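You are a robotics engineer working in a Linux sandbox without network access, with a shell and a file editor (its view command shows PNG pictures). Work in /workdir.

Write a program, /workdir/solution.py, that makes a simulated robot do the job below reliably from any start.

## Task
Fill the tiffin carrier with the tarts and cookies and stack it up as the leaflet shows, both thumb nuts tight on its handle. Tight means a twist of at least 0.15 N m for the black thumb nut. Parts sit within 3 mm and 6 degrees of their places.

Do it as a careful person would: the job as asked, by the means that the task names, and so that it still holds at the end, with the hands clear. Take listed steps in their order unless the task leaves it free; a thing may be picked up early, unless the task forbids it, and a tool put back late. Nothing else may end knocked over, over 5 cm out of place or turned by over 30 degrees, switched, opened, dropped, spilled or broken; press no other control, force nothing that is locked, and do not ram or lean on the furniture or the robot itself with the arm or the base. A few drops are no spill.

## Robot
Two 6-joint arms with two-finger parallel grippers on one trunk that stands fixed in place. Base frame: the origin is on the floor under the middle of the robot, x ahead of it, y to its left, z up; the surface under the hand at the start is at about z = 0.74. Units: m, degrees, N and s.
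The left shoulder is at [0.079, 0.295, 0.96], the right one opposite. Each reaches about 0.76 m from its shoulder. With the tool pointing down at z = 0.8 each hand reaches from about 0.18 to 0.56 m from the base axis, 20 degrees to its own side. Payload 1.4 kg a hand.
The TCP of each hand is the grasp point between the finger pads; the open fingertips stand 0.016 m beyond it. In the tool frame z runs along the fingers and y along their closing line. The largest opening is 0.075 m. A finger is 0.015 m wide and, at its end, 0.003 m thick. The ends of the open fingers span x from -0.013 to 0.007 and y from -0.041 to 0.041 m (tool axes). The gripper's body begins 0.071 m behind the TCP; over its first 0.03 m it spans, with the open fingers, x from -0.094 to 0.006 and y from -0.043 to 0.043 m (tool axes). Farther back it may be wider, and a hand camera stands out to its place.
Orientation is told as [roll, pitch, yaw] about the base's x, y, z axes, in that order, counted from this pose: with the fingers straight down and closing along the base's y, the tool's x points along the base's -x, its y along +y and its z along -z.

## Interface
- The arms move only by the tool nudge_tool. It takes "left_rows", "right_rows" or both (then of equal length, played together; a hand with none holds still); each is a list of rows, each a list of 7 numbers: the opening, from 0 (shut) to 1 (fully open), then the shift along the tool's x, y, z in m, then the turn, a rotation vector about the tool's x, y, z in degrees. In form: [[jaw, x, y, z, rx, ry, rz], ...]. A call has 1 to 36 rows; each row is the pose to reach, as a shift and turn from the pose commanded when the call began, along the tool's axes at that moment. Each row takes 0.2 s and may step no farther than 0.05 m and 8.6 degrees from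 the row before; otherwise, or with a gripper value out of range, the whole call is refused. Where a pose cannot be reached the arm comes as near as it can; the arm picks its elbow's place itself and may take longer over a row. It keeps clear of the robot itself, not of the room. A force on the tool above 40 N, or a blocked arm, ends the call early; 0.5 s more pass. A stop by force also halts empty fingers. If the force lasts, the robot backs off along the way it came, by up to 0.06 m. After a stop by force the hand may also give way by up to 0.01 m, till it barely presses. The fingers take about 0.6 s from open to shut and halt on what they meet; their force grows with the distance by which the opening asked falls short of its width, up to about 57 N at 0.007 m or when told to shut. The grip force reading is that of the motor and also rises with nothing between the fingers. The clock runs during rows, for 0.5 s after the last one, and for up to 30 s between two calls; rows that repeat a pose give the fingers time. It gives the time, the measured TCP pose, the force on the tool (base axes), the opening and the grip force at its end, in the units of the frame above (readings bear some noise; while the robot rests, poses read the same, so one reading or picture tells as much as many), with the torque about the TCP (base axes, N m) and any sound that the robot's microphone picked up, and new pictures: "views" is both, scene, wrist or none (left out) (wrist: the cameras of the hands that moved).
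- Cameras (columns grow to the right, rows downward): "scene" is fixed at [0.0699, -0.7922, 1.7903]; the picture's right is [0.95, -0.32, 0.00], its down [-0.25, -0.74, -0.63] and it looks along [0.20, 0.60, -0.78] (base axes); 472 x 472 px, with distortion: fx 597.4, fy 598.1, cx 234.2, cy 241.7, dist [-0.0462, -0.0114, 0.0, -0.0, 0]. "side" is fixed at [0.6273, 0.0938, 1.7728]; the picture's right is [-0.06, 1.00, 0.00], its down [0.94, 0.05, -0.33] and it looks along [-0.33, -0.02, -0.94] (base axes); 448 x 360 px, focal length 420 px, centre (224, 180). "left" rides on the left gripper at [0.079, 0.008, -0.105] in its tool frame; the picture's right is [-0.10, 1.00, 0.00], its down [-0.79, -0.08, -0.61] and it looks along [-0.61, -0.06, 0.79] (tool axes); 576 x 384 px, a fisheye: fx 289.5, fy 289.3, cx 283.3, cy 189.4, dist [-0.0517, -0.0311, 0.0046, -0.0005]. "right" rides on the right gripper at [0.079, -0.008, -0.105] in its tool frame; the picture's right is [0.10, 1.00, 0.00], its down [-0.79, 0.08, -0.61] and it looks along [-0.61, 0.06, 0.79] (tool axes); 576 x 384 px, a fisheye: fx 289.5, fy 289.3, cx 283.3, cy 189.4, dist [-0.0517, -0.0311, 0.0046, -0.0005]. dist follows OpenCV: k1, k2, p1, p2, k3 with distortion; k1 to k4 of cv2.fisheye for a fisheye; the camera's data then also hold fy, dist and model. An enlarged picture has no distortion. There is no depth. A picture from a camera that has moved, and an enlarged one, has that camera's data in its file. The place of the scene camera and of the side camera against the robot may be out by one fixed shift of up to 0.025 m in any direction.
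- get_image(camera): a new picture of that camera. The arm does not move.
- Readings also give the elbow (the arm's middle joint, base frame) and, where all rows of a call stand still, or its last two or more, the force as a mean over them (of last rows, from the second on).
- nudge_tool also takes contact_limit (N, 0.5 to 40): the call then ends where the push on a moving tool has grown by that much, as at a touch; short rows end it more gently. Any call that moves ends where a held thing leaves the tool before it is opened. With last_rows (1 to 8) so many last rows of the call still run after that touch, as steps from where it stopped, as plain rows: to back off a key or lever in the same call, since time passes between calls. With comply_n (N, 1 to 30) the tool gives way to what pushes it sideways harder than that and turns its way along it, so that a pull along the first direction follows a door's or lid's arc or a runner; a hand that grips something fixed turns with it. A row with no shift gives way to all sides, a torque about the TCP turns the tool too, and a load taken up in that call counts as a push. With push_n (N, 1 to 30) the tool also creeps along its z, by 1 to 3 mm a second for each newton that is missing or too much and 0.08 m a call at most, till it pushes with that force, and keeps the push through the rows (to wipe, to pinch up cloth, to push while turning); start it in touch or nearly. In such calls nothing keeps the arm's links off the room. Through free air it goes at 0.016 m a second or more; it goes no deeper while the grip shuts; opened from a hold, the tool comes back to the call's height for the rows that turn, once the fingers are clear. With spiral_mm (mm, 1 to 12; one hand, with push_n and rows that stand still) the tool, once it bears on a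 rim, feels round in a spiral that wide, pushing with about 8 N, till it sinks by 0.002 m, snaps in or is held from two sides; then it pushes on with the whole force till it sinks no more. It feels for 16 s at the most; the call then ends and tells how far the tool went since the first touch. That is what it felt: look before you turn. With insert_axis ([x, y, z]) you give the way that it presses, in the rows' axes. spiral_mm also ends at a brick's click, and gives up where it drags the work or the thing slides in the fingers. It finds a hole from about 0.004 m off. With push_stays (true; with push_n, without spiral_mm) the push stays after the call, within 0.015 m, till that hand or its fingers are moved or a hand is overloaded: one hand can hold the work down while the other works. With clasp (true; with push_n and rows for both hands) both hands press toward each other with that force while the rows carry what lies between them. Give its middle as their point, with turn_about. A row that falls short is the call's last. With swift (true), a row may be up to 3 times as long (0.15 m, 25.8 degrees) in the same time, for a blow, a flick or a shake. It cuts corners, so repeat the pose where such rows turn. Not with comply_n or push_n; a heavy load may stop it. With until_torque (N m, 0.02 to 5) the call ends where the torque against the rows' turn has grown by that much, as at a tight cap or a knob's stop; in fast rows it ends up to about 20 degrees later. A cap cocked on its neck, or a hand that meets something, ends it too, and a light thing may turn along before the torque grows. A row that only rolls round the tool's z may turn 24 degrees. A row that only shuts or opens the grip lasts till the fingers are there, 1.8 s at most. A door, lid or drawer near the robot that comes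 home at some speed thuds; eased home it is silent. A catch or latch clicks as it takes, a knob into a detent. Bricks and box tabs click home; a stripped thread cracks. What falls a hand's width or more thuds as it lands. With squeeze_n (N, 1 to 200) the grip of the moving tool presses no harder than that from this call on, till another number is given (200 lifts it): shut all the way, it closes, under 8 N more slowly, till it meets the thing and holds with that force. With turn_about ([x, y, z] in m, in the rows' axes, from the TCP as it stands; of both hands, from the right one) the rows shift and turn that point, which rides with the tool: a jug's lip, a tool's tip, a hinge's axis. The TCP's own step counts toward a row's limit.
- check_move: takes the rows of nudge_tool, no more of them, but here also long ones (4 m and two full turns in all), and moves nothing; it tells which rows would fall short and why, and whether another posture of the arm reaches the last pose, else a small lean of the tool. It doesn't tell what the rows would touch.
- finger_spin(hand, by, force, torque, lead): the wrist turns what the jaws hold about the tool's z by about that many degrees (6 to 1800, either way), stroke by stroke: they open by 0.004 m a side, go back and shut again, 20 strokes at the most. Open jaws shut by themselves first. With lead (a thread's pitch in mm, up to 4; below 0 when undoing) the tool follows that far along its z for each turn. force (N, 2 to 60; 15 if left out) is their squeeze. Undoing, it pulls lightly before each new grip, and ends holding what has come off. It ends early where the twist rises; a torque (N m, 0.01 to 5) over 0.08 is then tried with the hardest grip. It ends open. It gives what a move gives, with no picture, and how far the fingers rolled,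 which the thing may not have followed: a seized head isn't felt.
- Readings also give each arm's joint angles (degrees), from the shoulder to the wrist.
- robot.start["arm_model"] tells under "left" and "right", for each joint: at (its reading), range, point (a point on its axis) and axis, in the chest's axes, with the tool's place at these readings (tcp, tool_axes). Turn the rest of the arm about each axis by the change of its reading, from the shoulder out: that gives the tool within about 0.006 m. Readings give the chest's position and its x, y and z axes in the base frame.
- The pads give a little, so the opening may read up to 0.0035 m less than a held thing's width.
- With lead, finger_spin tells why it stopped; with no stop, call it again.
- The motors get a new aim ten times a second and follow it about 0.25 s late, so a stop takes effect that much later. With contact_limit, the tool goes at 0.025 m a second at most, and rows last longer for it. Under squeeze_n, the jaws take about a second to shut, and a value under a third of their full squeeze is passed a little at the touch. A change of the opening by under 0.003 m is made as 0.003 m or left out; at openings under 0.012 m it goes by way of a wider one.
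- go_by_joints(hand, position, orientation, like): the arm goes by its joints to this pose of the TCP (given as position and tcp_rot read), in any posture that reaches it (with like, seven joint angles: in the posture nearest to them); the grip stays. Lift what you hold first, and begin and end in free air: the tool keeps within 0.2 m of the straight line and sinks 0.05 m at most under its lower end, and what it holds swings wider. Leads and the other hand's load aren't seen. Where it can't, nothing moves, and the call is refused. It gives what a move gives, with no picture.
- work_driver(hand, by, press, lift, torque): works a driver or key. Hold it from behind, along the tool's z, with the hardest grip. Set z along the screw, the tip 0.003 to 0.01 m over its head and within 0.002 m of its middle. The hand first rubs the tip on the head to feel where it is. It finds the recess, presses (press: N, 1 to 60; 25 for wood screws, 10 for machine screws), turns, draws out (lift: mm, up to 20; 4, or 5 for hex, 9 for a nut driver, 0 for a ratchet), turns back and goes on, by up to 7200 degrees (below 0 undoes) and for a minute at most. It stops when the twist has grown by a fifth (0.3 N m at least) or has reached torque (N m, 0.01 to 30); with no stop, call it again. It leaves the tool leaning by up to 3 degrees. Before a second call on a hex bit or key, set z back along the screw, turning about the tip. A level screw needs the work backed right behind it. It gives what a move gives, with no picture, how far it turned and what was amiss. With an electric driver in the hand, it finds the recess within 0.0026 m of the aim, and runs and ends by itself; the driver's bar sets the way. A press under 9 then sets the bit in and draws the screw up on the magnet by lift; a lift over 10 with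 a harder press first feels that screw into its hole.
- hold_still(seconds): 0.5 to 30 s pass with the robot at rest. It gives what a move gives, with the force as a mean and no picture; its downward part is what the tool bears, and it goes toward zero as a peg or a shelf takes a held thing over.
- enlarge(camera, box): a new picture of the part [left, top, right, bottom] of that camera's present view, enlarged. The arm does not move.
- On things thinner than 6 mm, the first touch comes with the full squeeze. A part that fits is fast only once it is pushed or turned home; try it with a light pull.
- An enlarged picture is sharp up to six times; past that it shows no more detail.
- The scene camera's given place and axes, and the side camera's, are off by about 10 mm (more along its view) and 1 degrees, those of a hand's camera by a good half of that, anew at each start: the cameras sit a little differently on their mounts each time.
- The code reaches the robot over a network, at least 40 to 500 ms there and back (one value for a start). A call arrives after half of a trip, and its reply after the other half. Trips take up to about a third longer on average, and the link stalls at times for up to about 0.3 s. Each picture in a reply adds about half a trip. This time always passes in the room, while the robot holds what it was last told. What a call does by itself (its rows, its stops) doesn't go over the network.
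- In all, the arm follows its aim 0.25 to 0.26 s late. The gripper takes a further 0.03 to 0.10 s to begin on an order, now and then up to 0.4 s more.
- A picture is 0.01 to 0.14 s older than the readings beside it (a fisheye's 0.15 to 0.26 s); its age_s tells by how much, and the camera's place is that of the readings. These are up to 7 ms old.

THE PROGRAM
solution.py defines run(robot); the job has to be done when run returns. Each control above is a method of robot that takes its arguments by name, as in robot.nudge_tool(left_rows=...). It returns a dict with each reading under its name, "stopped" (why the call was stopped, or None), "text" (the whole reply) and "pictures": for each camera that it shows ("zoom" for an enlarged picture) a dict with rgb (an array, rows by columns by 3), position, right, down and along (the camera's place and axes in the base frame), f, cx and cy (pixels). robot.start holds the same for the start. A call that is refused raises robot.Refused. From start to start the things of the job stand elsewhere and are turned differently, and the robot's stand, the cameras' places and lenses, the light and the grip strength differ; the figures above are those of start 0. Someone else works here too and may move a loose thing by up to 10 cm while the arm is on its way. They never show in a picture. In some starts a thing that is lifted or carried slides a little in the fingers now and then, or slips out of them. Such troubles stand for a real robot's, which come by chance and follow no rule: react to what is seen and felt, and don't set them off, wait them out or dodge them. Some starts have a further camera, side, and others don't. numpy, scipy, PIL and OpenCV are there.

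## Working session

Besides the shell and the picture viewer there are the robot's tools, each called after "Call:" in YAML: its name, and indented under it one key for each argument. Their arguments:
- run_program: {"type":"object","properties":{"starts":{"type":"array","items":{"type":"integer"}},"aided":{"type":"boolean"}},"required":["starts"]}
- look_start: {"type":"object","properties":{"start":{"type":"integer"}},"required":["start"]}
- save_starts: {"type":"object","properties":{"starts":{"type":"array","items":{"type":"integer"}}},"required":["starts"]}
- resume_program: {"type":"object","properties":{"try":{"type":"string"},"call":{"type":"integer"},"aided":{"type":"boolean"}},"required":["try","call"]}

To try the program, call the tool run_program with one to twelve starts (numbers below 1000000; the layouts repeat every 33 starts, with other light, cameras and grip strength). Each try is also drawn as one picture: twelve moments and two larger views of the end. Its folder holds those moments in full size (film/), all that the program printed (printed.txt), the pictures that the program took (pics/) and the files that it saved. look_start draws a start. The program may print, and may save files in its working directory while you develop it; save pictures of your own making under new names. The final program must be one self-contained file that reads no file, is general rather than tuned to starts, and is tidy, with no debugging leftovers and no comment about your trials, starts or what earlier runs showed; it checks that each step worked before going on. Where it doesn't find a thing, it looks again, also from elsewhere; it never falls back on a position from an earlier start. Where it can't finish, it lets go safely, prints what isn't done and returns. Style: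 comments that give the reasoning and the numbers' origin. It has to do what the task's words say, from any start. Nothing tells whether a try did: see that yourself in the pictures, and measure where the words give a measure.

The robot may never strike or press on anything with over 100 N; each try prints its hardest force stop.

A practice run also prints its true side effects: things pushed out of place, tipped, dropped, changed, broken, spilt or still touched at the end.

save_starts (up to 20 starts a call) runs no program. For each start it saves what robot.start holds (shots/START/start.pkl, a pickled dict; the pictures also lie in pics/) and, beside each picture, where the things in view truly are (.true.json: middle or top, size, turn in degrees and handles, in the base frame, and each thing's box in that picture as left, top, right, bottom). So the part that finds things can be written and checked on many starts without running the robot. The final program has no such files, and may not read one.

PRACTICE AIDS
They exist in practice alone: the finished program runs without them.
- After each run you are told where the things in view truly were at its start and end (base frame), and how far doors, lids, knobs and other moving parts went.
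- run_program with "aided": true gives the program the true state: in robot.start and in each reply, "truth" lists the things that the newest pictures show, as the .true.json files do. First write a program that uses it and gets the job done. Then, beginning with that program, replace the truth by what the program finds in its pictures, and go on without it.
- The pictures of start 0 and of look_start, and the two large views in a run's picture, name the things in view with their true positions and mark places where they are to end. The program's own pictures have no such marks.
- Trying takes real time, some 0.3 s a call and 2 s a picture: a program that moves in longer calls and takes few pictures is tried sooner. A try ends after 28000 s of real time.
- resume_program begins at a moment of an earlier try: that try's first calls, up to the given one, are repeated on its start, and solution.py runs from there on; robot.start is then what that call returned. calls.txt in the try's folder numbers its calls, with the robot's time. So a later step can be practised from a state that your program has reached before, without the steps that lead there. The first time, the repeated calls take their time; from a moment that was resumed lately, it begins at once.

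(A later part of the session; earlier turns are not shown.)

```bash
cd /workdir && ls && cat build.sh && wc -l src/* && cat src/j_job.py src/i_hand.py
```

```text
build.sh
dev
pics
runs
shots
solution.py
src
start0
#!/bin/bash
# build.sh [dev files...]: solution.py = src/*.py + the given development files
cd /workdir; cat src/*.py "$@" > solution.py; python -c "import ast;ast.parse(open('/workdir/solution.py').read())"
   124 src/a_geom.py
   215 src/b_shapes.py
   245 src/c_view.py
   208 src/d_arm.py
   100 src/e_grasp.py
   447 src/f_find.py
   159 src/g_room.py
    98 src/h_plan.py
   192 src/i_hand.py
   166 src/j_job.py
   192 src/k_nuts.py
    88 src/l_run.py
  2234 total
# ---------------------------------------------------------------------------------------------
# The job.
# ---------------------------------------------------------------------------------------------
HOLES = {"tier": 21 * MM, "lid": 0.0, "handle": 0.0, "nut": 0.0}  # how high up on a part its holes begin
BERTH = 13 * MM  # a part is brought over the carrier so high above what it could strike
IN_PLACE = 1.8 * MM  # the task's 3 mm, less twice the error of a fit


def stack_on(shape, kind, T):
    return Shape(*shape.solids, *[Placed(solid, T) for solid in SHAPES[kind].solids])


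class Stacker(Handler):
    def __init__(self, robot):
        super().__init__(robot)
        self.filled = 0  # how many tiers have been seen to be rightly filled
        self.rounds = 0  # how often the open tier has been found wanting

    def look_at_work(self, arm):
        """Find the part in the hand and the carrier in one picture, so that the arm's errors cancel between them."""
        self.check_load(arm, self.look_at_carrier(arm, arm.load))

    def aim(self, arm, place, height=0.0):
        """The tool pose that brings the part in the hand height over its place in the carrier."""
        return self.carrier.T @ raised(place, height) @ inv(arm.held)

    def misses(self, thing, place):
        """By how much each of the part's holes is off its rod's tip, in the carrier's frame."""
        holes = np.array([[ROD_X * s, 0, HOLES[thing.kind]] for s in ((0,) if thing.small else SIDES)])
        return apply(inv(self.carrier.T) @ thing.T, holes) - np.c_[apply(place, holes)[:, :2], np.full(len(holes), ROD_TOP)]

    def hover(self, arm, place, height):
        """Bring the part in the hand straight over its place; the arm gets there up to 8 mm off, and its camera tells how."""
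        self.go(arm, self.aim(arm, place, height))
        self.look_at_work(arm)
        arm.settle(self.aim(arm, place, height), within=1.5 * MM, tries=2)

    def thread(self, arm, place):
        """Get the part's holes over the tips of the rods."""
        thing = arm.load
        tips = ROD_TOP - HOLES[thing.kind] - place[2, 3]
        self.hover(arm, place, ROD_TOP - place[2, 3] + BERTH)
        for attempt in range(8):
            arm.follow([self.aim(arm, place, tips + 3 * MM)], pace=0.008, rest=0, shake=True)
            for _ in range(3):
                arm.settle(self.aim(arm, place, tips + 3 * MM), within=0.6 * MM, tries=2)
                self.look_at_work(arm)
                if norm(self.misses(thing, place)[:, :2]).max() < 0.9 * MM:
                    break
            # Press 7 mm past the tips: friction swallows 2, and the rest would take 6 N. A circling that dies away finds a hole just missed.
            radius = 3 * MM if thing.small else min(attempt, 2) * MM
            start, d = arm.T, gap(thing.T, self.carrier.T @ raised(place, tips - 7 * MM))[:3]
            circles = radius * np.r_[0, 0, 0.6, np.linspace(1, 0.15, 16 if radius else 2), 0]
            arm.play_poses(start, [shift(*d * min(1, (k + 1) / 3)) @ shift(r * math.cos(1.1 * k), r * math.sin(1.1 * k)) @ start
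                                   for k, r in enumerate(circles)])
            self.look_at_work(arm)
            if self.misses(thing, place)[:, 2].max() < -2 * MM:
                # A part that is on the rods follows a little farther; one that only seemed so stays behind or slips aside.
                arm.press(4 * MM)
                d[2] -= 4 * MM
                self.look_at_work(arm)
                misses = self.misses(thing, place)
                if misses[:, 2].max() < -4.5 * MM and norm(misses[:, :2]).max() < 4 * MM:
                    return
            arm.press(d[2])
        raise Failed("the %s would not go onto the rods" % thing.name)

    def stack(self, name):
        """Put a tier, the lid or the handle on."""
        arm, place = self.fetch(name, [shift(z=LEVELS[name])], ROD_TOP - LEVELS[name] + BERTH)
        thing = arm.load
        self.thread(arm, place)
        for _ in range(4):
            arm.follow([self.aim(arm, place, 2 * MM)], pace=0.006, contact_limit=12)
            self.look_at_work(arm)
            if (inv(self.carrier.T) @ thing.T)[2, 3] < LEVELS[name] + 5 * MM:
                break
        arm.follow([self.aim(arm, place, -1.5 * MM)], pace=0.004)
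        self.let_go(arm)
        self.loose.remove(thing)
        self.check_stacked(arm, name)

    def check_stacked(self, arm, name):
        """See that this part lies in its place on the carrier, and count it as part of the carrier."""
        place = shift(z=LEVELS[name])
        thing = Thing(name, KINDS[name], self.carrier.T @ place)
        view = arm.look(np.r_[thing.corners(10 * MM), thing.at(self.carrier.T).corners()])
        whole = Thing("base", "base", self.carrier.T, stack_on(self.carrier.shape, thing.kind, place))
        refit(whole, view, [4, 4, 4, 0.7, 0.7, 2], steps_around(view, whole.middle, 5 * MM, 6 * MM, MM, 1.5))
        self.carrier.T, thing.T = whole.T, whole.T @ place
        refit(self.carrier, view, [1, 1, 2, 0.3, 0.3, 0.5], None, [thing])
        seen = refit(thing, view, [1, 1, 4, 2, 2, 1], grid([0], [0], span(12 * MM, MM), [0], [0], [0]), [self.carrier])
        d = gap(self.carrier.T @ place, thing.T)
        if not seen or norm(d[:3]) > 3 * MM or norm(d[3:]) > 3:
            raise Failed("the %s does not sit in its place" % thing.name)
        self.stacked.append(name)
        self.carrier.shape, self.filling = whole.shape, []

    def compartments(self):
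        return [raised(T, LEVELS[self.stacked[-1]]) for T in COMPARTMENTS]

    def put_in(self, name):
        """Put one pastry into the open tier."""
        free = [T for T in self.compartments() if all(norm(pos(T) - pos(other)) > 0.015 for other in self.filling)]
        height = TIER_HEIGHT - TIER_FLOOR + BERTH
        arm, place = self.fetch(name, free, height)
        thing = arm.load
        self.hover(arm, place, height)
        # One camera can't tell how far off the pastry in the hand is, but once it stands on the floor, that height does.
        # So it is pressed down lightly and looked at, and if need be eased up and set again.
        for k, depth in enumerate((7.5 * MM, 6 * MM, 6 * MM)):
            if k:
                arm.press(-6 * MM)
            arm.follow([self.aim(arm, place, 3 * MM)], pace=0.008, rest=0, shake=True)
            arm.settle(self.aim(arm, place, 3 * MM), within=0.6 * MM, tries=2)
            arm.press(depth)
            view, seen = self.look_at_carrier(arm, thing), squashed(arm)
            if not (arm.holds() and self.refit_standing(seen, view, self.neighbours(thing, view))):
                break
            thing.T, arm.held = seen.T, inv(arm.T) @ seen.T
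            if norm(gap(thing.T, self.carrier.T @ place)[:2]) < 1.1 * MM:
                break
        self.let_go(arm)
        thing.T = self.carrier.T @ place
        if self.look_at_part(arm, thing):
            self.filling.append(inv(self.carrier.T) @ thing.T)
            self.loose.remove(thing)
        else:
            self.review()

    def review(self):
        """Look into the open tier from above. A pastry that is off its place counts as loose again."""
        places, found, name = self.compartments(), {}, PASTRIES[len(self.stacked) - 1]
        self.loose = [t for t in self.loose if not self.in_carrier(t)]
        tier = Thing("tier", "tier", raised(self.carrier.T, LEVELS[self.stacked[-1]]))
        for _, (arm, pose) in zip(range(3), self.viewpoints(tier.middle)):
            self.go(arm, pose, OPEN)
            self.look_at_carrier(arm, tier)
            for k, place in enumerate(places):
                upright = Thing(name, "pastry", self.carrier.T @ place)
                view = arm.look(upright.corners(12 * MM))
                seen, score, lead = examine(upright, view, [self.carrier])
                if lead < 0.1:  # from straight above, a chocolate tart looks much the same either way up
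                    seen = upright
                if score > max(0.3, found.get(k, (0,))[0]) and self.refit_standing(seen, view, [self.carrier]):
                    found[k] = score, inv(self.carrier.T) @ seen.T
            if sum(score > 0.45 for score, _ in found.values()) >= max(len(self.filling), 1):
                break
        # Each round of setting straight may disturb another pastry, so the bar comes down toward the task's own.
        allowed, self.filling = min(IN_PLACE + 0.25 * MM * self.rounds, 2.8 * MM), []
        for k, (_, T) in found.items():
            if lean(T) < 6 and norm(pos(T) - pos(places[k])) < allowed:
                self.filling.append(T)
            else:
                self.loose.append(Thing(name, "pastry", self.carrier.T @ T))
                self.loose[-1].examined = True
        self.filled = len(self.stacked) - (len(self.filling) < 4)

    def fill(self, name):
        """A piece of work on the open tier: the next pastry, or the check of all four."""
        if len(self.filling) < 4:
            return self.put_in(name)
        self.review()
        self.rounds = self.rounds + 1 if len(self.filling) < 4 else 0
        if self.rounds > 6:
            raise Failed("the %s pastries do not all sit in their places" % name)


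# ---------------------------------------------------------------------------------------------
# Picking up and setting down, each step checked by eye.
# ---------------------------------------------------------------------------------------------
SEEN = 0.35  # true fits have edges under 0.5 to 0.9 of their outline, false ones under less than 0.3


def refit(thing, view, spread, steps, others=()):
    """Fit the thing to the view (spread in mm and degrees); it stays as it was if the view doesn't bear it out."""
    T, support = fit(thing, [view], np.multiply(spread, [MM, MM, MM, 1, 1, 1]), others, steps)
    if support > SEEN:
        thing.T = T
    return support > SEEN


def squashed(arm):
    """The pastry in the hand: it is as narrow as the opening along the closing line, and else keeps its shape."""
    pastry, way = arm.load, arm.held[1, :3]
    squash = np.eye(4)
    squash[:3, :3] -= max(1 - arm.width / arm.grasp.width, 0) * np.outer(way, way)
    return Thing(pastry.name, pastry.kind, pastry.T, Shape(Placed(pastry.shape.solids[0], squash)))


class Handler(Planner):
    def refit_standing(self, thing, view, others=None):
        """Refit a part that stands where it was last seen; from another posture it seems up to 8 mm off, in height too."""
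        others = others or self.neighbours(thing, view)
        if not thing.small:
            thing.T = levelled(thing.T) if lean(thing.T) < 4 else thing.T
            return refit(thing, view, [5, 5, 4, 0.7, 0.7, 3], steps_around(view, thing.middle, 9 * MM, 9 * MM, MM, 4.5), others)
        steps = steps_around(view, thing.middle, 12 * MM, 6 * MM, MM)
        if lean(thing.T) > 9:
            return refit(thing, view, [4, 4, 4, 3, 3, 3], steps, others)
        thing.T = levelled(thing.T)
        if self.in_carrier(thing):  # there the carrier, in the same picture, tells the floor's height
            thing.T[2, 3] = self.floor_under(thing)
            return refit(thing, view, [5, 5, 0.3, 0.5, 0.5, 0.5], grid(span(9 * MM, MM), span(9 * MM, MM), [0], [0], [0], [0]), others)
        return refit(thing, view, [4, 4, 4, 1, 1, 1], steps, others)

    def look_at_carrier(self, arm, thing):
        """A view of a thing with the carrier's parts at about its height; the carrier is refitted to it."""
        points = self.carrier.balls()[:, :3]
        below = np.maximum(thing.middle[2] - points[:, 2], points[:, 2] - thing.middle[2] + 0.01)
        view = arm.look(np.r_[thing.corners(8 * MM), points[below < max(below.min() + 0.02, 0.045)]])
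        if not self.refit_standing(self.carrier, view):
            raise Lost("the carrier is not at its place")
        return view

    def look_at_part(self, arm, thing):
        """Refit a standing part to a new picture, and tell whether it is there."""
        inside = thing.small and self.in_carrier(thing)
        return self.refit_standing(thing, self.look_at_carrier(arm, thing) if inside else arm.look(thing.corners(10 * MM)))

    def inspect(self, arm, thing):
        """Find out what a small part is and how it lies, if need be from further sides; forget it if there is none."""
        found, viewpoints = [], self.viewpoints(thing.middle)
        while arm:
            view = arm.look(thing.corners(14 * MM))
            found.append(examine(thing, view, self.neighbours(thing, view)))
            seen, score, lead = max(found, key=lambda f: f[1] + min(f[2], 0.15))
            if score > 0.5 and lead > 0.08 or len(found) == (3 if score > 0.25 else 2):
                break
            last = arm.T[:3, 1]
            arm, pose = next((found for found in viewpoints if found[1][:3, 1] @ last < 0.8), (None, None))
            if arm:
                self.go(arm, pose, OPEN)
        if score > 0.3:
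            thing.name, thing.T, thing.examined, thing.doubt = seen.name, seen.T, True, 0.0
            return
        self.loose.remove(thing)
        self.mirages.append(thing.middle[:2])
        if thing.doubt < SURE:
            raise Lost("the %s is not at its place" % thing.name)

    def pick(self, thing, move):
        """Take the thing up. Gives False, with nothing touched, if a look calls for a new plan."""
        arm, grasp = move.arm, move.grasp
        thing.T = move.start
        self.go(arm, lifted(thing.T @ grasp.T, HOVER), self.opening_for(thing, grasp))
        if not thing.examined:
            self.inspect(arm, thing)
            return False
        for height in (CLOSE, 0.0):
            if not self.look_at_part(arm, thing):
                arm.follow([lifted(arm.T, HOVER - CLOSE)])
                if not thing.small:
                    self.loose = [t for t in self.loose if t is not thing]
                    raise Lost("the %s is not at its place" % thing.name)
                thing.examined = False
                return False
            goal = lifted(thing.T @ grasp.T, height)
            if not arm.follow([goal], pace=0.01, rest=0, shake=True):
                raise Failed("the hand met something over the %s" % thing.name)
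            arm.settle(goal, within=2.5 * MM if height else 1.4 * MM)
        if thing.small:
            self.look_at_part(arm, thing)  # its size tells best how far off it is, and a grip spoils that
        arm.grasp, arm.origin = grasp, thing.T
        arm.grip(0, squeeze_n=SQUEEZE.get(thing.kind, 200))
        if not arm.holds():
            arm.grip(self.opening_for(thing, grasp))
            raise Failed("the fingers did not close on the %s" % thing.name)
        arm.load, arm.held = thing, inv(arm.T) @ thing.T
        arm.follow([lifted(arm.T, HOVER)], pace=0.012)
        self.check_load(arm, arm.look(thing.corners(10 * MM)))
        return True

    def check_load(self, arm, view):
        """See that the part is in the hand, and how; where something hides it, the fingers still feel it."""
        if not arm.holds():
            raise Lost("the %s is no longer in the hand" % arm.load.name)
        if not self.refit_load(arm, view, 6 * MM):
            self.refit_load(arm, view, 12 * MM)

    def refit_load(self, arm, view, reach):
        """Find the part in the hand, where it may have slid by up to reach."""
        thing = arm.load
        seen = squashed(arm) if thing.kind == "pastry" else thing.at(thing.T)
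        spin = {"pastry": 6, "nut": 0.5}.get(thing.kind, 3)
        steps = steps_around(view, thing.middle, reach, 6 * MM, MM, 0 if thing.small else 3)
        if not refit(seen, view, [3, 3, 3, spin, spin, spin], steps, self.neighbours(thing, view)):
            return False
        if thing.small:  # its tilt is seen too roughly to steer by, and so is a pastry's distance
            way = unit(seen.middle - view.eye)
            middle = view.eye + way * norm(thing.middle - view.eye) if thing.kind == "pastry" else seen.middle
            seen.T = shift(*(middle - thing.middle)) @ thing.T
        thing.T, arm.held = seen.T, inv(arm.T) @ seen.T
        return True

    def let_go(self, arm):
        """Open the fingers no wider than it takes, and rise."""
        arm.load = None
        for more in (0, 3 * MM, 6 * MM):
            arm.grip(arm.grasp.parting + more)
            if arm.width > arm.grasp.parting - 1.5 * MM:
                break
        arm.follow([lifted(arm.T, HOVER)], pace=0.01, rest=0, shake=True)

    def put_down(self, arm, place):
        """Set the part in the hand on the table, having seen that the place is still bare."""
        thing = arm.load
        self.go(arm, raised(place, HOVER) @ inv(arm.held))
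        view = arm.look(np.r_[thing.corners(8 * MM), thing.at(place).corners(15 * MM)])
        self.check_load(arm, view)
        points = ground(0)[footprint([thing.at(place)], 6 * MM) & self.bare]
        for other in self.things():
            points = points[~other.shape.hides(apply(inv(other.T), points), apply(inv(other.T), view.eye))]
        points = points[sees_well(view, points)]
        # A part that has come there would colour over 200 square mm.
        if len(points) and (norm(tint_at(view, points)[:, :2]) > 0.2).sum() * CELL ** 2 > 200 * MM ** 2:
            self.bare = self.bare & ~footprint([thing.at(place)], 0)
            raise Lost("something lies where the %s was to go" % thing.name)
        # The hand's height is known to some 5 mm here. A small part had better fall by that than be pressed by it.
        arm.follow([raised(place, 3 * MM * thing.small) @ inv(arm.held)], pace=0.008, rest=2)
        self.let_go(arm)
        thing.T, thing.examined = place, not thing.small

    def choose(self, name):
        """The part of this name to be taken next, or else the small part most likely to have been misnamed."""
        named = [t for t in self.loose if t.name == name]
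        if named:
            return min(named, key=lambda t: (not self.in_carrier(t), not t.examined, t.doubt))
        doubtful = [t for t in self.loose if not t.examined and t.doubt > SURE / 2 and name not in LARGE]
        if not doubtful:
            raise Lost("no %s is to be seen" % name)
        return max(doubtful, key=lambda t: t.doubt)

    def fetch(self, name, places, rise):
        """Take up a part of this name so that it can go to one of these places in the carrier; gives the arm and the place."""
        for _ in range(14):
            thing = self.choose(name)
            if self.in_carrier(thing):
                places = sorted(places, key=lambda place: norm(pos(self.carrier.T @ place) - pos(thing.T)))[:1]
            takes = self.takes(thing, thing.T)
            ends = np.concatenate([self.carrier.T @ place @ SYMMETRIES[thing.kind] for place in places])
            move = direct = self.best_move(thing, takes, ends, rise)
            if not thing.examined and takes:
                move = direct if direct.arm else takes[0]
            elif direct.cost > 17 + 20 * self.in_carrier(thing):  # two easy moves and the trouble of the second cost about that much
                aside = self.move_aside(thing, takes, ends, rise)
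                move = aside if aside.cost + 7 < direct.cost else direct
            if not move.arm:
                if thing.doubt < SURE:
                    raise Failed("no hand can bring the %s to its place" % name)
                self.loose.remove(thing)
                continue
            carrier = self.carrier.T
            if self.pick(thing, move):
                if move is direct:
                    return move.arm, inv(carrier) @ move.end
                self.put_down(move.arm, move.end)
        raise Failed("the %s could not be taken" % name)
```

```bash
cd /workdir && cat src/d_arm.py src/e_grasp.py
```

```text
# ---------------------------------------------------------------------------------------------
# The arms.
# ---------------------------------------------------------------------------------------------
JOINTS = [0, 1, 3, 4, 5, 6]  # the third of the seven readings is no joint on this arm
BENT_ELBOW = 20.0  # the elbow reads 14 degrees when straight; near that it is slow to answer
FRICTION = np.array([0.2, 0.3, 0.22, 0.22, 0.22, 0.22])  # degrees that each joint trails its aim by, as read
# A sway of the aims that dies away leaves each joint in the middle of that band; with these signs the
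# joints' sways mostly cancel at the fingers.
SHAKE = np.outer([0.5, -0.5, 0.4, -0.35, 0.3, -0.25, 0.2, -0.1, 0], [1, 1, -1, 1, 1, 1])


class Kinematics:
    """A waist, three parallel pitch joints, a wrist swing and a roll; the last two axes meet."""

    def __init__(self, model, chest):
        self.at = np.array(model["at"], float)[JOINTS]
        self.limits = np.array(model["range"], float)[JOINTS]
        self.limits[2, 0] = BENT_ELBOW
        self.points = points = np.array(model["point"], float)[JOINTS] + chest
        self.axes = unit(np.array(model["axis"], float)[JOINTS])
        self.home = shift(*(np.array(model["tcp"]) + chest))
        self.home[:3, :3] = Rotation.from_matrix(np.array(model["tool_axes"]).T).as_matrix()
        self.waist = points[0]
        wrist = points[5] + self.axes[5] * ((points[4] - points[5]) @ self.axes[5])
        self.wrist = apply(inv(self.home), wrist)
        out = np.cross(self.axes[1], UP)
        shoulder, elbow, bend, end = (complex((p - self.waist) @ out, p[2]) for p in (*points[1:4], wrist))
        self.shoulder, self.links = shoulder, (abs(elbow - shoulder), abs(bend - elbow), abs(end - bend))
        self.signs = np.sign([self.axes[0, 2], -1, 1, 1, self.axes[4] @ out, -self.axes[5, 2]])
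        self.zero = np.zeros(6)
        self.zero = self.solve(self.home) - self.at

    def forward(self, angles):
        T = np.eye(4)
        for point, axis, angle in zip(self.points, self.axes, angles - self.at):
            joint = turn(*axis * angle)
            joint[:3, 3] = point - joint[:3, :3] @ point
            T = T @ joint
        return T @ self.home

    def solve(self, T):
        """The joint angles, elbow up, for one tool pose or many; out of reach the arm is straight."""
        x, y, fingers = T[..., :3, 0], T[..., :3, 1], T[..., :3, 2]
        wrist = T[..., :3, :3] @ self.wrist + T[..., :3, 3]
        level = (wrist - self.waist) * [1, 1, 0]
        out = unit(level)
        left = np.cross(UP, out)
        swing_axis = unit(np.cross(fingers, left))
        pitch = np.arctan2(fingers[..., 2], dot(fingers, out))  # the last link points the way the fingers do
        upper, fore, last = self.links
        reach = norm(level) + 1j * wrist[..., 2] - last * np.exp(1j * pitch) - self.shoulder
        elbow = np.arccos(np.clip((abs(reach) ** 2 - upper ** 2 - fore ** 2) / (2 * upper * fore), -1, 1))
        rise = np.angle(reach) + np.arctan2(fore * np.sin(elbow), upper + fore * np.cos(elbow))
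        angles = [np.arctan2(out[..., 1], out[..., 0]), rise, elbow, rise - elbow - pitch,
                  np.arcsin(dot(fingers, left)), np.arctan2(dot(y, swing_axis), -dot(x, swing_axis))]
        return np.degrees(np.stack(angles, -1)) * self.signs - self.zero


class Arm:
    """One arm with its gripper and its camera. Its poses are true ones, as far as it is calibrated."""

    def __init__(self, robot, side):
        self.robot, self.side = robot, side
        self.kin = Kinematics(robot.start["arm_model"][side], np.array(robot.start["chest position"]))
        self.load = self.held = None  # the part in the hand, and its pose in the tool frame
        self.grasp = self.origin = None  # how it was taken, and from where
        self.take(robot.start)
        self.opening = OPEN
        self.lead = np.zeros(6)  # how far each joint's aim is ahead of the joint
        self.lens = View(robot.start["pictures"][side], np.eye(4))
        self.mount = self.told_mount = inv(self.read) @ reported_camera(robot.start["pictures"][side])
        self.set_errors(np.zeros(9))

    def set_errors(self, errors):
        """Six errors of the joints' readings, and the error of the tool's place in the start posture."""
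        self.errors = errors
        self.offset = shift(*(errors[6:] + pos(self.kin.home) - pos(self.kin.forward(self.kin.at + errors[:6]))))

    def find_mount(self, pictures):
        """The camera sits up to a centimetre off its told place; the fingers' outline in its pictures tells how."""
        sides = [FINGER_CORNERS * [1, s, 1] + [0, s * self.width / 2, 0] for s in SIDES]
        lines = [line(corners[a], corners[b]) for corners in sides for a, b in FINGER_EDGES]
        outline = tuple(np.concatenate(part) for part in zip(*lines))
        seen = [(View(picture, self.told_mount), outline) for picture in pictures]
        eye, still = pos(self.told_mount), np.eye(4)
        steps = steps_around(seen[0][0], TIP, 15 * MM, 15 * MM, MM)
        spread = np.array([5 * MM] * 3 + [0.35] * 3)
        tries = [refine(shift(*d[:3]), seen, still, spread, eye, (2, 2, 1.4, 1, 1, 0.7, 0.7))
                 for d, _ in search(still, seen, eye, steps, 0.7 * MM)]
        self.mount = inv(max(tries, key=lambda t: t[1])[0]) @ self.told_mount

    def take(self, reply):
        self.read = shift(*reply[self.side + "_position"]) @ TOOL_DOWN
        self.read[:3, :3] = Rotation.from_euler("xyz", reply[self.side + "_tcp_rot"], degrees=True).as_matrix() @ self.read[:3, :3]
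        self.angles = self.kin.solve(self.read)
        self.width = reply[self.side + "_grip_width"]
        self.reply = reply
        if self.load:
            self.load.T = self.T @ self.held

    def pose_at(self, angles):
        return self.offset @ self.kin.forward(angles + self.errors[:6])

    def angles_for(self, T):
        return self.kin.solve(inv(self.offset) @ T) - self.errors[:6]

    @property
    def T(self):
        return self.pose_at(self.angles)

    def margin(self, T):
        """Degrees that the joints have to spare at T (one pose or many); those of a nearly straight elbow count for less."""
        angles = self.angles_for(T)
        return np.minimum((angles - self.kin.limits[:, 0]) * [1, 1, 0.6, 1, 1, 1], self.kin.limits[:, 1] - angles).min(-1)

    def within_reach(self, T):
        """T, moved toward or away from the waist just as far as the arm needs."""
        out = unit((pos(T) - self.kin.waist) * [1, 1, 0])
        poses = np.array([shift(*out * d) @ T for d in sorted(span(0.15, 0.005), key=abs)])
        return poses[np.minimum(self.margin(poses), 3).argmax()]

    def call(self, name, **arguments):
        reply = getattr(self.robot, name)(**arguments)
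        self.take(reply)
        return reply

    def play(self, steps, **options):
        """Play rows, given as poses relative to the tool; tells whether they ran to their end."""
        rows = [[self.opening / OPEN, *pos(S), *Rotation.from_matrix(S[:3, :3]).as_rotvec(degrees=True)] for S in steps]
        reply = self.call("nudge_tool", **{self.side + "_rows": np.round(rows, 6).tolist()}, **options)
        if self.load and "left the tool" in (reply["stopped"] or ""):
            raise Lost("the %s slipped in the fingers" % self.load.name)
        return not reply["stopped"]

    def follow(self, path, pace=0.03, rest=1, shake=False, **options):
        """Go through the poses at up to pace (m) a row, setting out and arriving gently.

        Rows are reckoned from the measured pose, so whatever the soft joints fell short by is made up.
        """
        path = [self.T, *path]
        gaps = [gap(a, b) for a, b in zip(path, path[1:])]
        rows = np.cumsum([0] + [max(norm(d[:3]) / pace, norm(d[3:]) / 7, 1e-6) for d in gaps])
        count = math.ceil(rows[-1] + min(2.4, 2 * rows[-1]))
        strides = [min(1, 0.3 * (k + 1), 0.3 * (count - k)) for k in range(count)]
        angles = self.angles
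        push = np.clip(abs(self.angles_for(path[-1]) - angles) / FRICTION - 1, 0, 1)  # small moves would overshoot
        aims = [self.kin.forward(angles + self.lead)]
        for at in np.cumsum(strides) / sum(strides) * rows[-1]:
            i = min(np.searchsorted(rows, at) - 1, len(gaps) - 1)
            before, angles = angles, self.angles_for(nudged(path[i], gaps[i] * (at - rows[i]) / (rows[i + 1] - rows[i])))
            # A joint that turns back stays put until its aim has crossed the band of its friction.
            self.lead = np.clip(self.lead + push * (angles - before), -FRICTION, FRICTION)
            aims.append(self.kin.forward(angles + self.lead))
        if shake:
            aims += [self.kin.forward(angles + sway) for sway in SHAKE]
        aims += aims[-1:] * rest
        done = all(self.play([inv(aims[i]) @ T for T in aims[i + 1:i + 37]], **options) for i in range(0, len(aims) - 1, 36))
        self.lead = np.zeros(6) if shake else np.clip(self.lead + angles - self.angles, -FRICTION, FRICTION)
        return done

    def settle(self, T, within=0.5 * MM, tries=4):
        """Close the last millimetres to T, which friction and sag leave."""
        for _ in range(tries):
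            d = gap(self.T @ shift(*TIP), T @ shift(*TIP))
            if norm(d[:3]) < within and norm(d[3:]) < 0.5:
                break
            self.follow([T], rest=0, shake=True)

    def play_poses(self, start, poses, **options):
        """Move the aim as from start through the poses; unlike follow, this keeps up any push that is on."""
        aims = [self.kin.forward(angles) for angles in self.angles_for(np.array([start, *poses]))]
        return self.play([inv(aims[0]) @ T for T in aims[1:]], **options)

    def press(self, depth):
        """Lower the aim by depth, so that the hand bears on what it meets; a depth below 0 takes that back."""
        self.play_poses(self.T, [raised(self.T, -depth * k / 4) for k in range(1, 5)])

    def grip(self, opening, **options):
        self.opening = opening
        self.play([np.eye(4)] * 3, **options)

    def holds(self):
        """Whether the part keeps the shut fingers apart; they give, and so does a pastry."""
        return 0.4 * self.grasp.width < self.width < self.grasp.width + 3 * MM

    def picture(self):
        return self.robot.get_image(camera=self.side)["pictures"][self.side]

    def look(self, around=None):
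        """A view from this hand's camera; enlarged to the points around, if given."""
        if around is None:
            return self.view_of(self.picture(), self.width)
        self.lens.T = self.T @ self.mount
        u = np.clip(self.lens.project(around), 0, self.lens.size - 1)
        middle, half = (u.min(0) + u.max(0)) / 2, max(np.ptp(u, axis=0).max() / 2, 40)
        box = np.r_[np.maximum(middle - half, 0), np.minimum(middle + half, self.lens.size)]
        return self.view_of(self.robot.enlarge(camera=self.side, box=box.astype(int).tolist())["pictures"]["zoom"], self.width)

    def view_of(self, picture, opening):
        angles = self.kin.solve(reported_camera(picture) @ inv(self.told_mount))
        T = self.pose_at(angles)
        view = View(picture, T @ self.mount)
        view.arm, view.angles = self, angles
        for piece in Gripper.at(opening).seen:
            view.block(apply(T, piece))
        return view


# ---------------------------------------------------------------------------------------------
# Grasps, and how well an arm can make them.
# ---------------------------------------------------------------------------------------------
class Grasp:
    """The tool's pose in a part's frame, with the pads' point depth (mm) behind the tips at point (mm)."""

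    def __init__(self, point, yaw, tilt, depth, width, spare, roll=0.0, cost=0.0):
        self.T = tool(np.array(point) * MM, yaw, tilt, roll) @ shift(z=depth * MM - TIP[2])
        self.width, self.opening = width * MM, min(OPEN, (width + spare) * MM)
        self.parting = (width + spare / 2) * MM  # enough to let go
        self.cost = cost


def righting(z, width):
    """Grasps from every side, for a small part that lies on its side or on its head."""
    return [Grasp((0, 0, z), 0, tilt, depth, width, 12, cost=cost)
            for tilt in range(-180, 180, 5) if abs(tilt - 15) > 35 for depth, cost in ((5.5, 1), (3.5, 2.5))]


def stretching(z, width):
    """Shallow grasps with the flattest hand whose camera stays off the table, for a small part at the end of the reach."""
    return [Grasp(turn(z=yaw)[:3, :3] @ [-short, 0, z + higher], yaw, tilt, depth, width, 12, cost=cost) for yaw in (-5, 0, 5)
            for tilt, depth, higher, short, cost in ((50, 4, 0, 0, 6), (53, 3, 1, 0, 12), (55, 2, 3, 0, 18), (55, 1, 3, 2.5, 26))]


TILTS = (0, 10, 20, 30, 40, 47)  # at 55 degrees the camera is down on the table
BACK_TILTS = (-30, -20, -10)  # the other way, the fingers' roots are down on it at 37
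GRASPS = {
    # The bare base is light enough to be carried by the top of a rod.
    "base": [Grasp((ROD_X / MM, 0, 105), yaw, tilt, 5, 6, 22, cost=abs(abs(yaw) - 90) / 45)
             for yaw in (-135, -110, -90, -70, 70, 90, 110, 135, 180) for tilt in TILTS],
    # A tier is pinched by a divider, clear of the crossing one, with the tips' lower corner 1 mm over the floor.
    "tier": [Grasp(turn(z=yaw)[:3, :3] @ [along, 0, 5 + 5.5 * math.sin(math.radians(tilt))], yaw, tilt, 0, 3, 16)
             for yaw in (0, 90) for tilt in TILTS for along in (-15, 19) if along < 0 or tilt >= 20]
            # Its wall gives a worse hold, but one that can be had farther off.
            + [Grasp(turn(z=yaw)[:3, :3] @ [0, 54.5 * side, 24], yaw, tilt, 4, 3, 16, cost=tilt / 6)
               for yaw in range(-60, 61, 15) for side in SIDES for tilt in (40, 47, 52, 57)],
    "lid": [Grasp((0, 0, 19.5), yaw, tilt, 7, 19.6, 16) for yaw in range(0, 180, 15) for tilt in TILTS],
    "handle": [Grasp((0, 0, 47), 90, tilt, 10, 57.6, 16) for tilt in TILTS]
              + [Grasp((0, 0, 49.5), 0, tilt, 8, 18, 16, cost=0.5) for tilt in TILTS],
    "nut": [Grasp((0, 0, 12), 0, tilt, 6, 23.7, 14) for tilt in BACK_TILTS + TILTS] + stretching(12.5, 23.7) + righting(11.5, 23.7),
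    # A pastry is held by the rim of its cup. The cup's wall leans by 8 degrees, so the hand may, too.
    "pastry": [Grasp((0, 0, 13.4), 0, tilt, 5.5, 29.4, 12, roll, cost=abs(roll) / 20 + 2 * (tilt < -20))
               for tilt in BACK_TILTS + TILTS for roll in (-8, 0, 8)] + stretching(13.4, 29.4) + righting(12, 29.4),
}
# A pastry keeps a dent from about 7 N on. A set squeeze is passed at the touch; measured, that is least near 1.8 N.
SQUEEZE = {"nut": 30, "pastry": 1.8}  # any other part gets 200 N, which lifts the limit
ROUND = np.array([turn(z=yaw) for yaw in range(0, 360, 15)])
SYMMETRIES = {kind: ROUND if kind in ("nut", "pastry") else ROUND[::12] for kind in SHAPES}
SLIMMEST = tool([0, 0, 0], 0, 20)[2, :3]  # the tool's direction along which the fingers taper evenly


def near_balls(balls, point, reach=0.27):
    return balls[(norm(balls[:, :3] - point) < reach) & (balls[:, 2] + balls[:, 3] > point[2] - 0.03)]


def in_sight(eye, point, balls):
    """Whether nothing but a tier's wall or a low neighbour stands between the eye and a point."""
    balls = balls[(balls[:, 2] > point[2] + 0.025) | (norm(balls[:, :3] - point) > 0.08)]
    way = point - eye
    along = np.clip((balls[:, :3] - eye) @ way / (way @ way), 0, 1)
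    return (norm(balls[:, :3] - eye - along[:, None] * way) > balls[:, 3] + along * 0.012).all()


def slant_cost(poses):
    """On the carrier a small part is steered by a look down on it, which fails as the camera's line of sight flattens."""
    return (np.maximum(np.degrees(np.arccos(poses[:, 2, :3] @ unit(CAMERA))) - 50, 0) / 7) ** 2


def best_pose(arm, poses, opening, balls, lift, extra=0.0, watched=None, most=np.inf):
    """The cost and the index of the cheapest of these tool poses; the cost grows as room, reach and sight run out.

    The hand comes down from lift above, and has to see the point watched, or else what lies between its fingers.
    Poses that cost more than most are passed over.
    """
    hand = Gripper.at(opening)
    above = hand.lowest(poses) > TABLE
    if not above.any():
        return np.inf, None
    angles, margin = arm.angles_for(poses), np.minimum(arm.margin(poses), arm.margin(lifted(poses, lift)))
    costs = extra + (np.maximum(16 - margin, 0) / 12) ** 2 + ((angles[:, 4] - 90) / 45) ** 2 + (angles[:, 5] / 130) ** 2
    costs += 2 * (1 - poses[:, 2, :3] @ SLIMMEST) + 0.4 * np.minimum(abs(angles - arm.angles).max(1) / 40, 1)
    costs[(margin < 0) | ~above] = np.inf
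    best = np.inf, None
    for i in np.argsort(costs):
        if costs[i] >= most:
            break
        T, room = poses[i], hand.clearance(poses[i], balls)
        cost = costs[i] + (max(7 * MM - room, 0) / (2.5 * MM)) ** 2
        if room > -MM and cost < most:
            # Only the fingertips are steered by eye, so what stands farther from them gets twice the berth.
            beyond = balls[(norm(balls[:, :3] - pos(T)) > 0.05) & (balls[:, 0] > BEAM_FACE)]
            cost += (max(14 * MM - hand.clearance(T, beyond), 0) / (5 * MM)) ** 2
            point = pos(T) if watched is None else watched
            cost += 6 * sum(not in_sight(pos(lifted(T, h) @ arm.mount), point, balls) for h in (min(lift, 0.045), 0.0))
            if cost < most:
                best, most = (cost, i), cost
    return best
```

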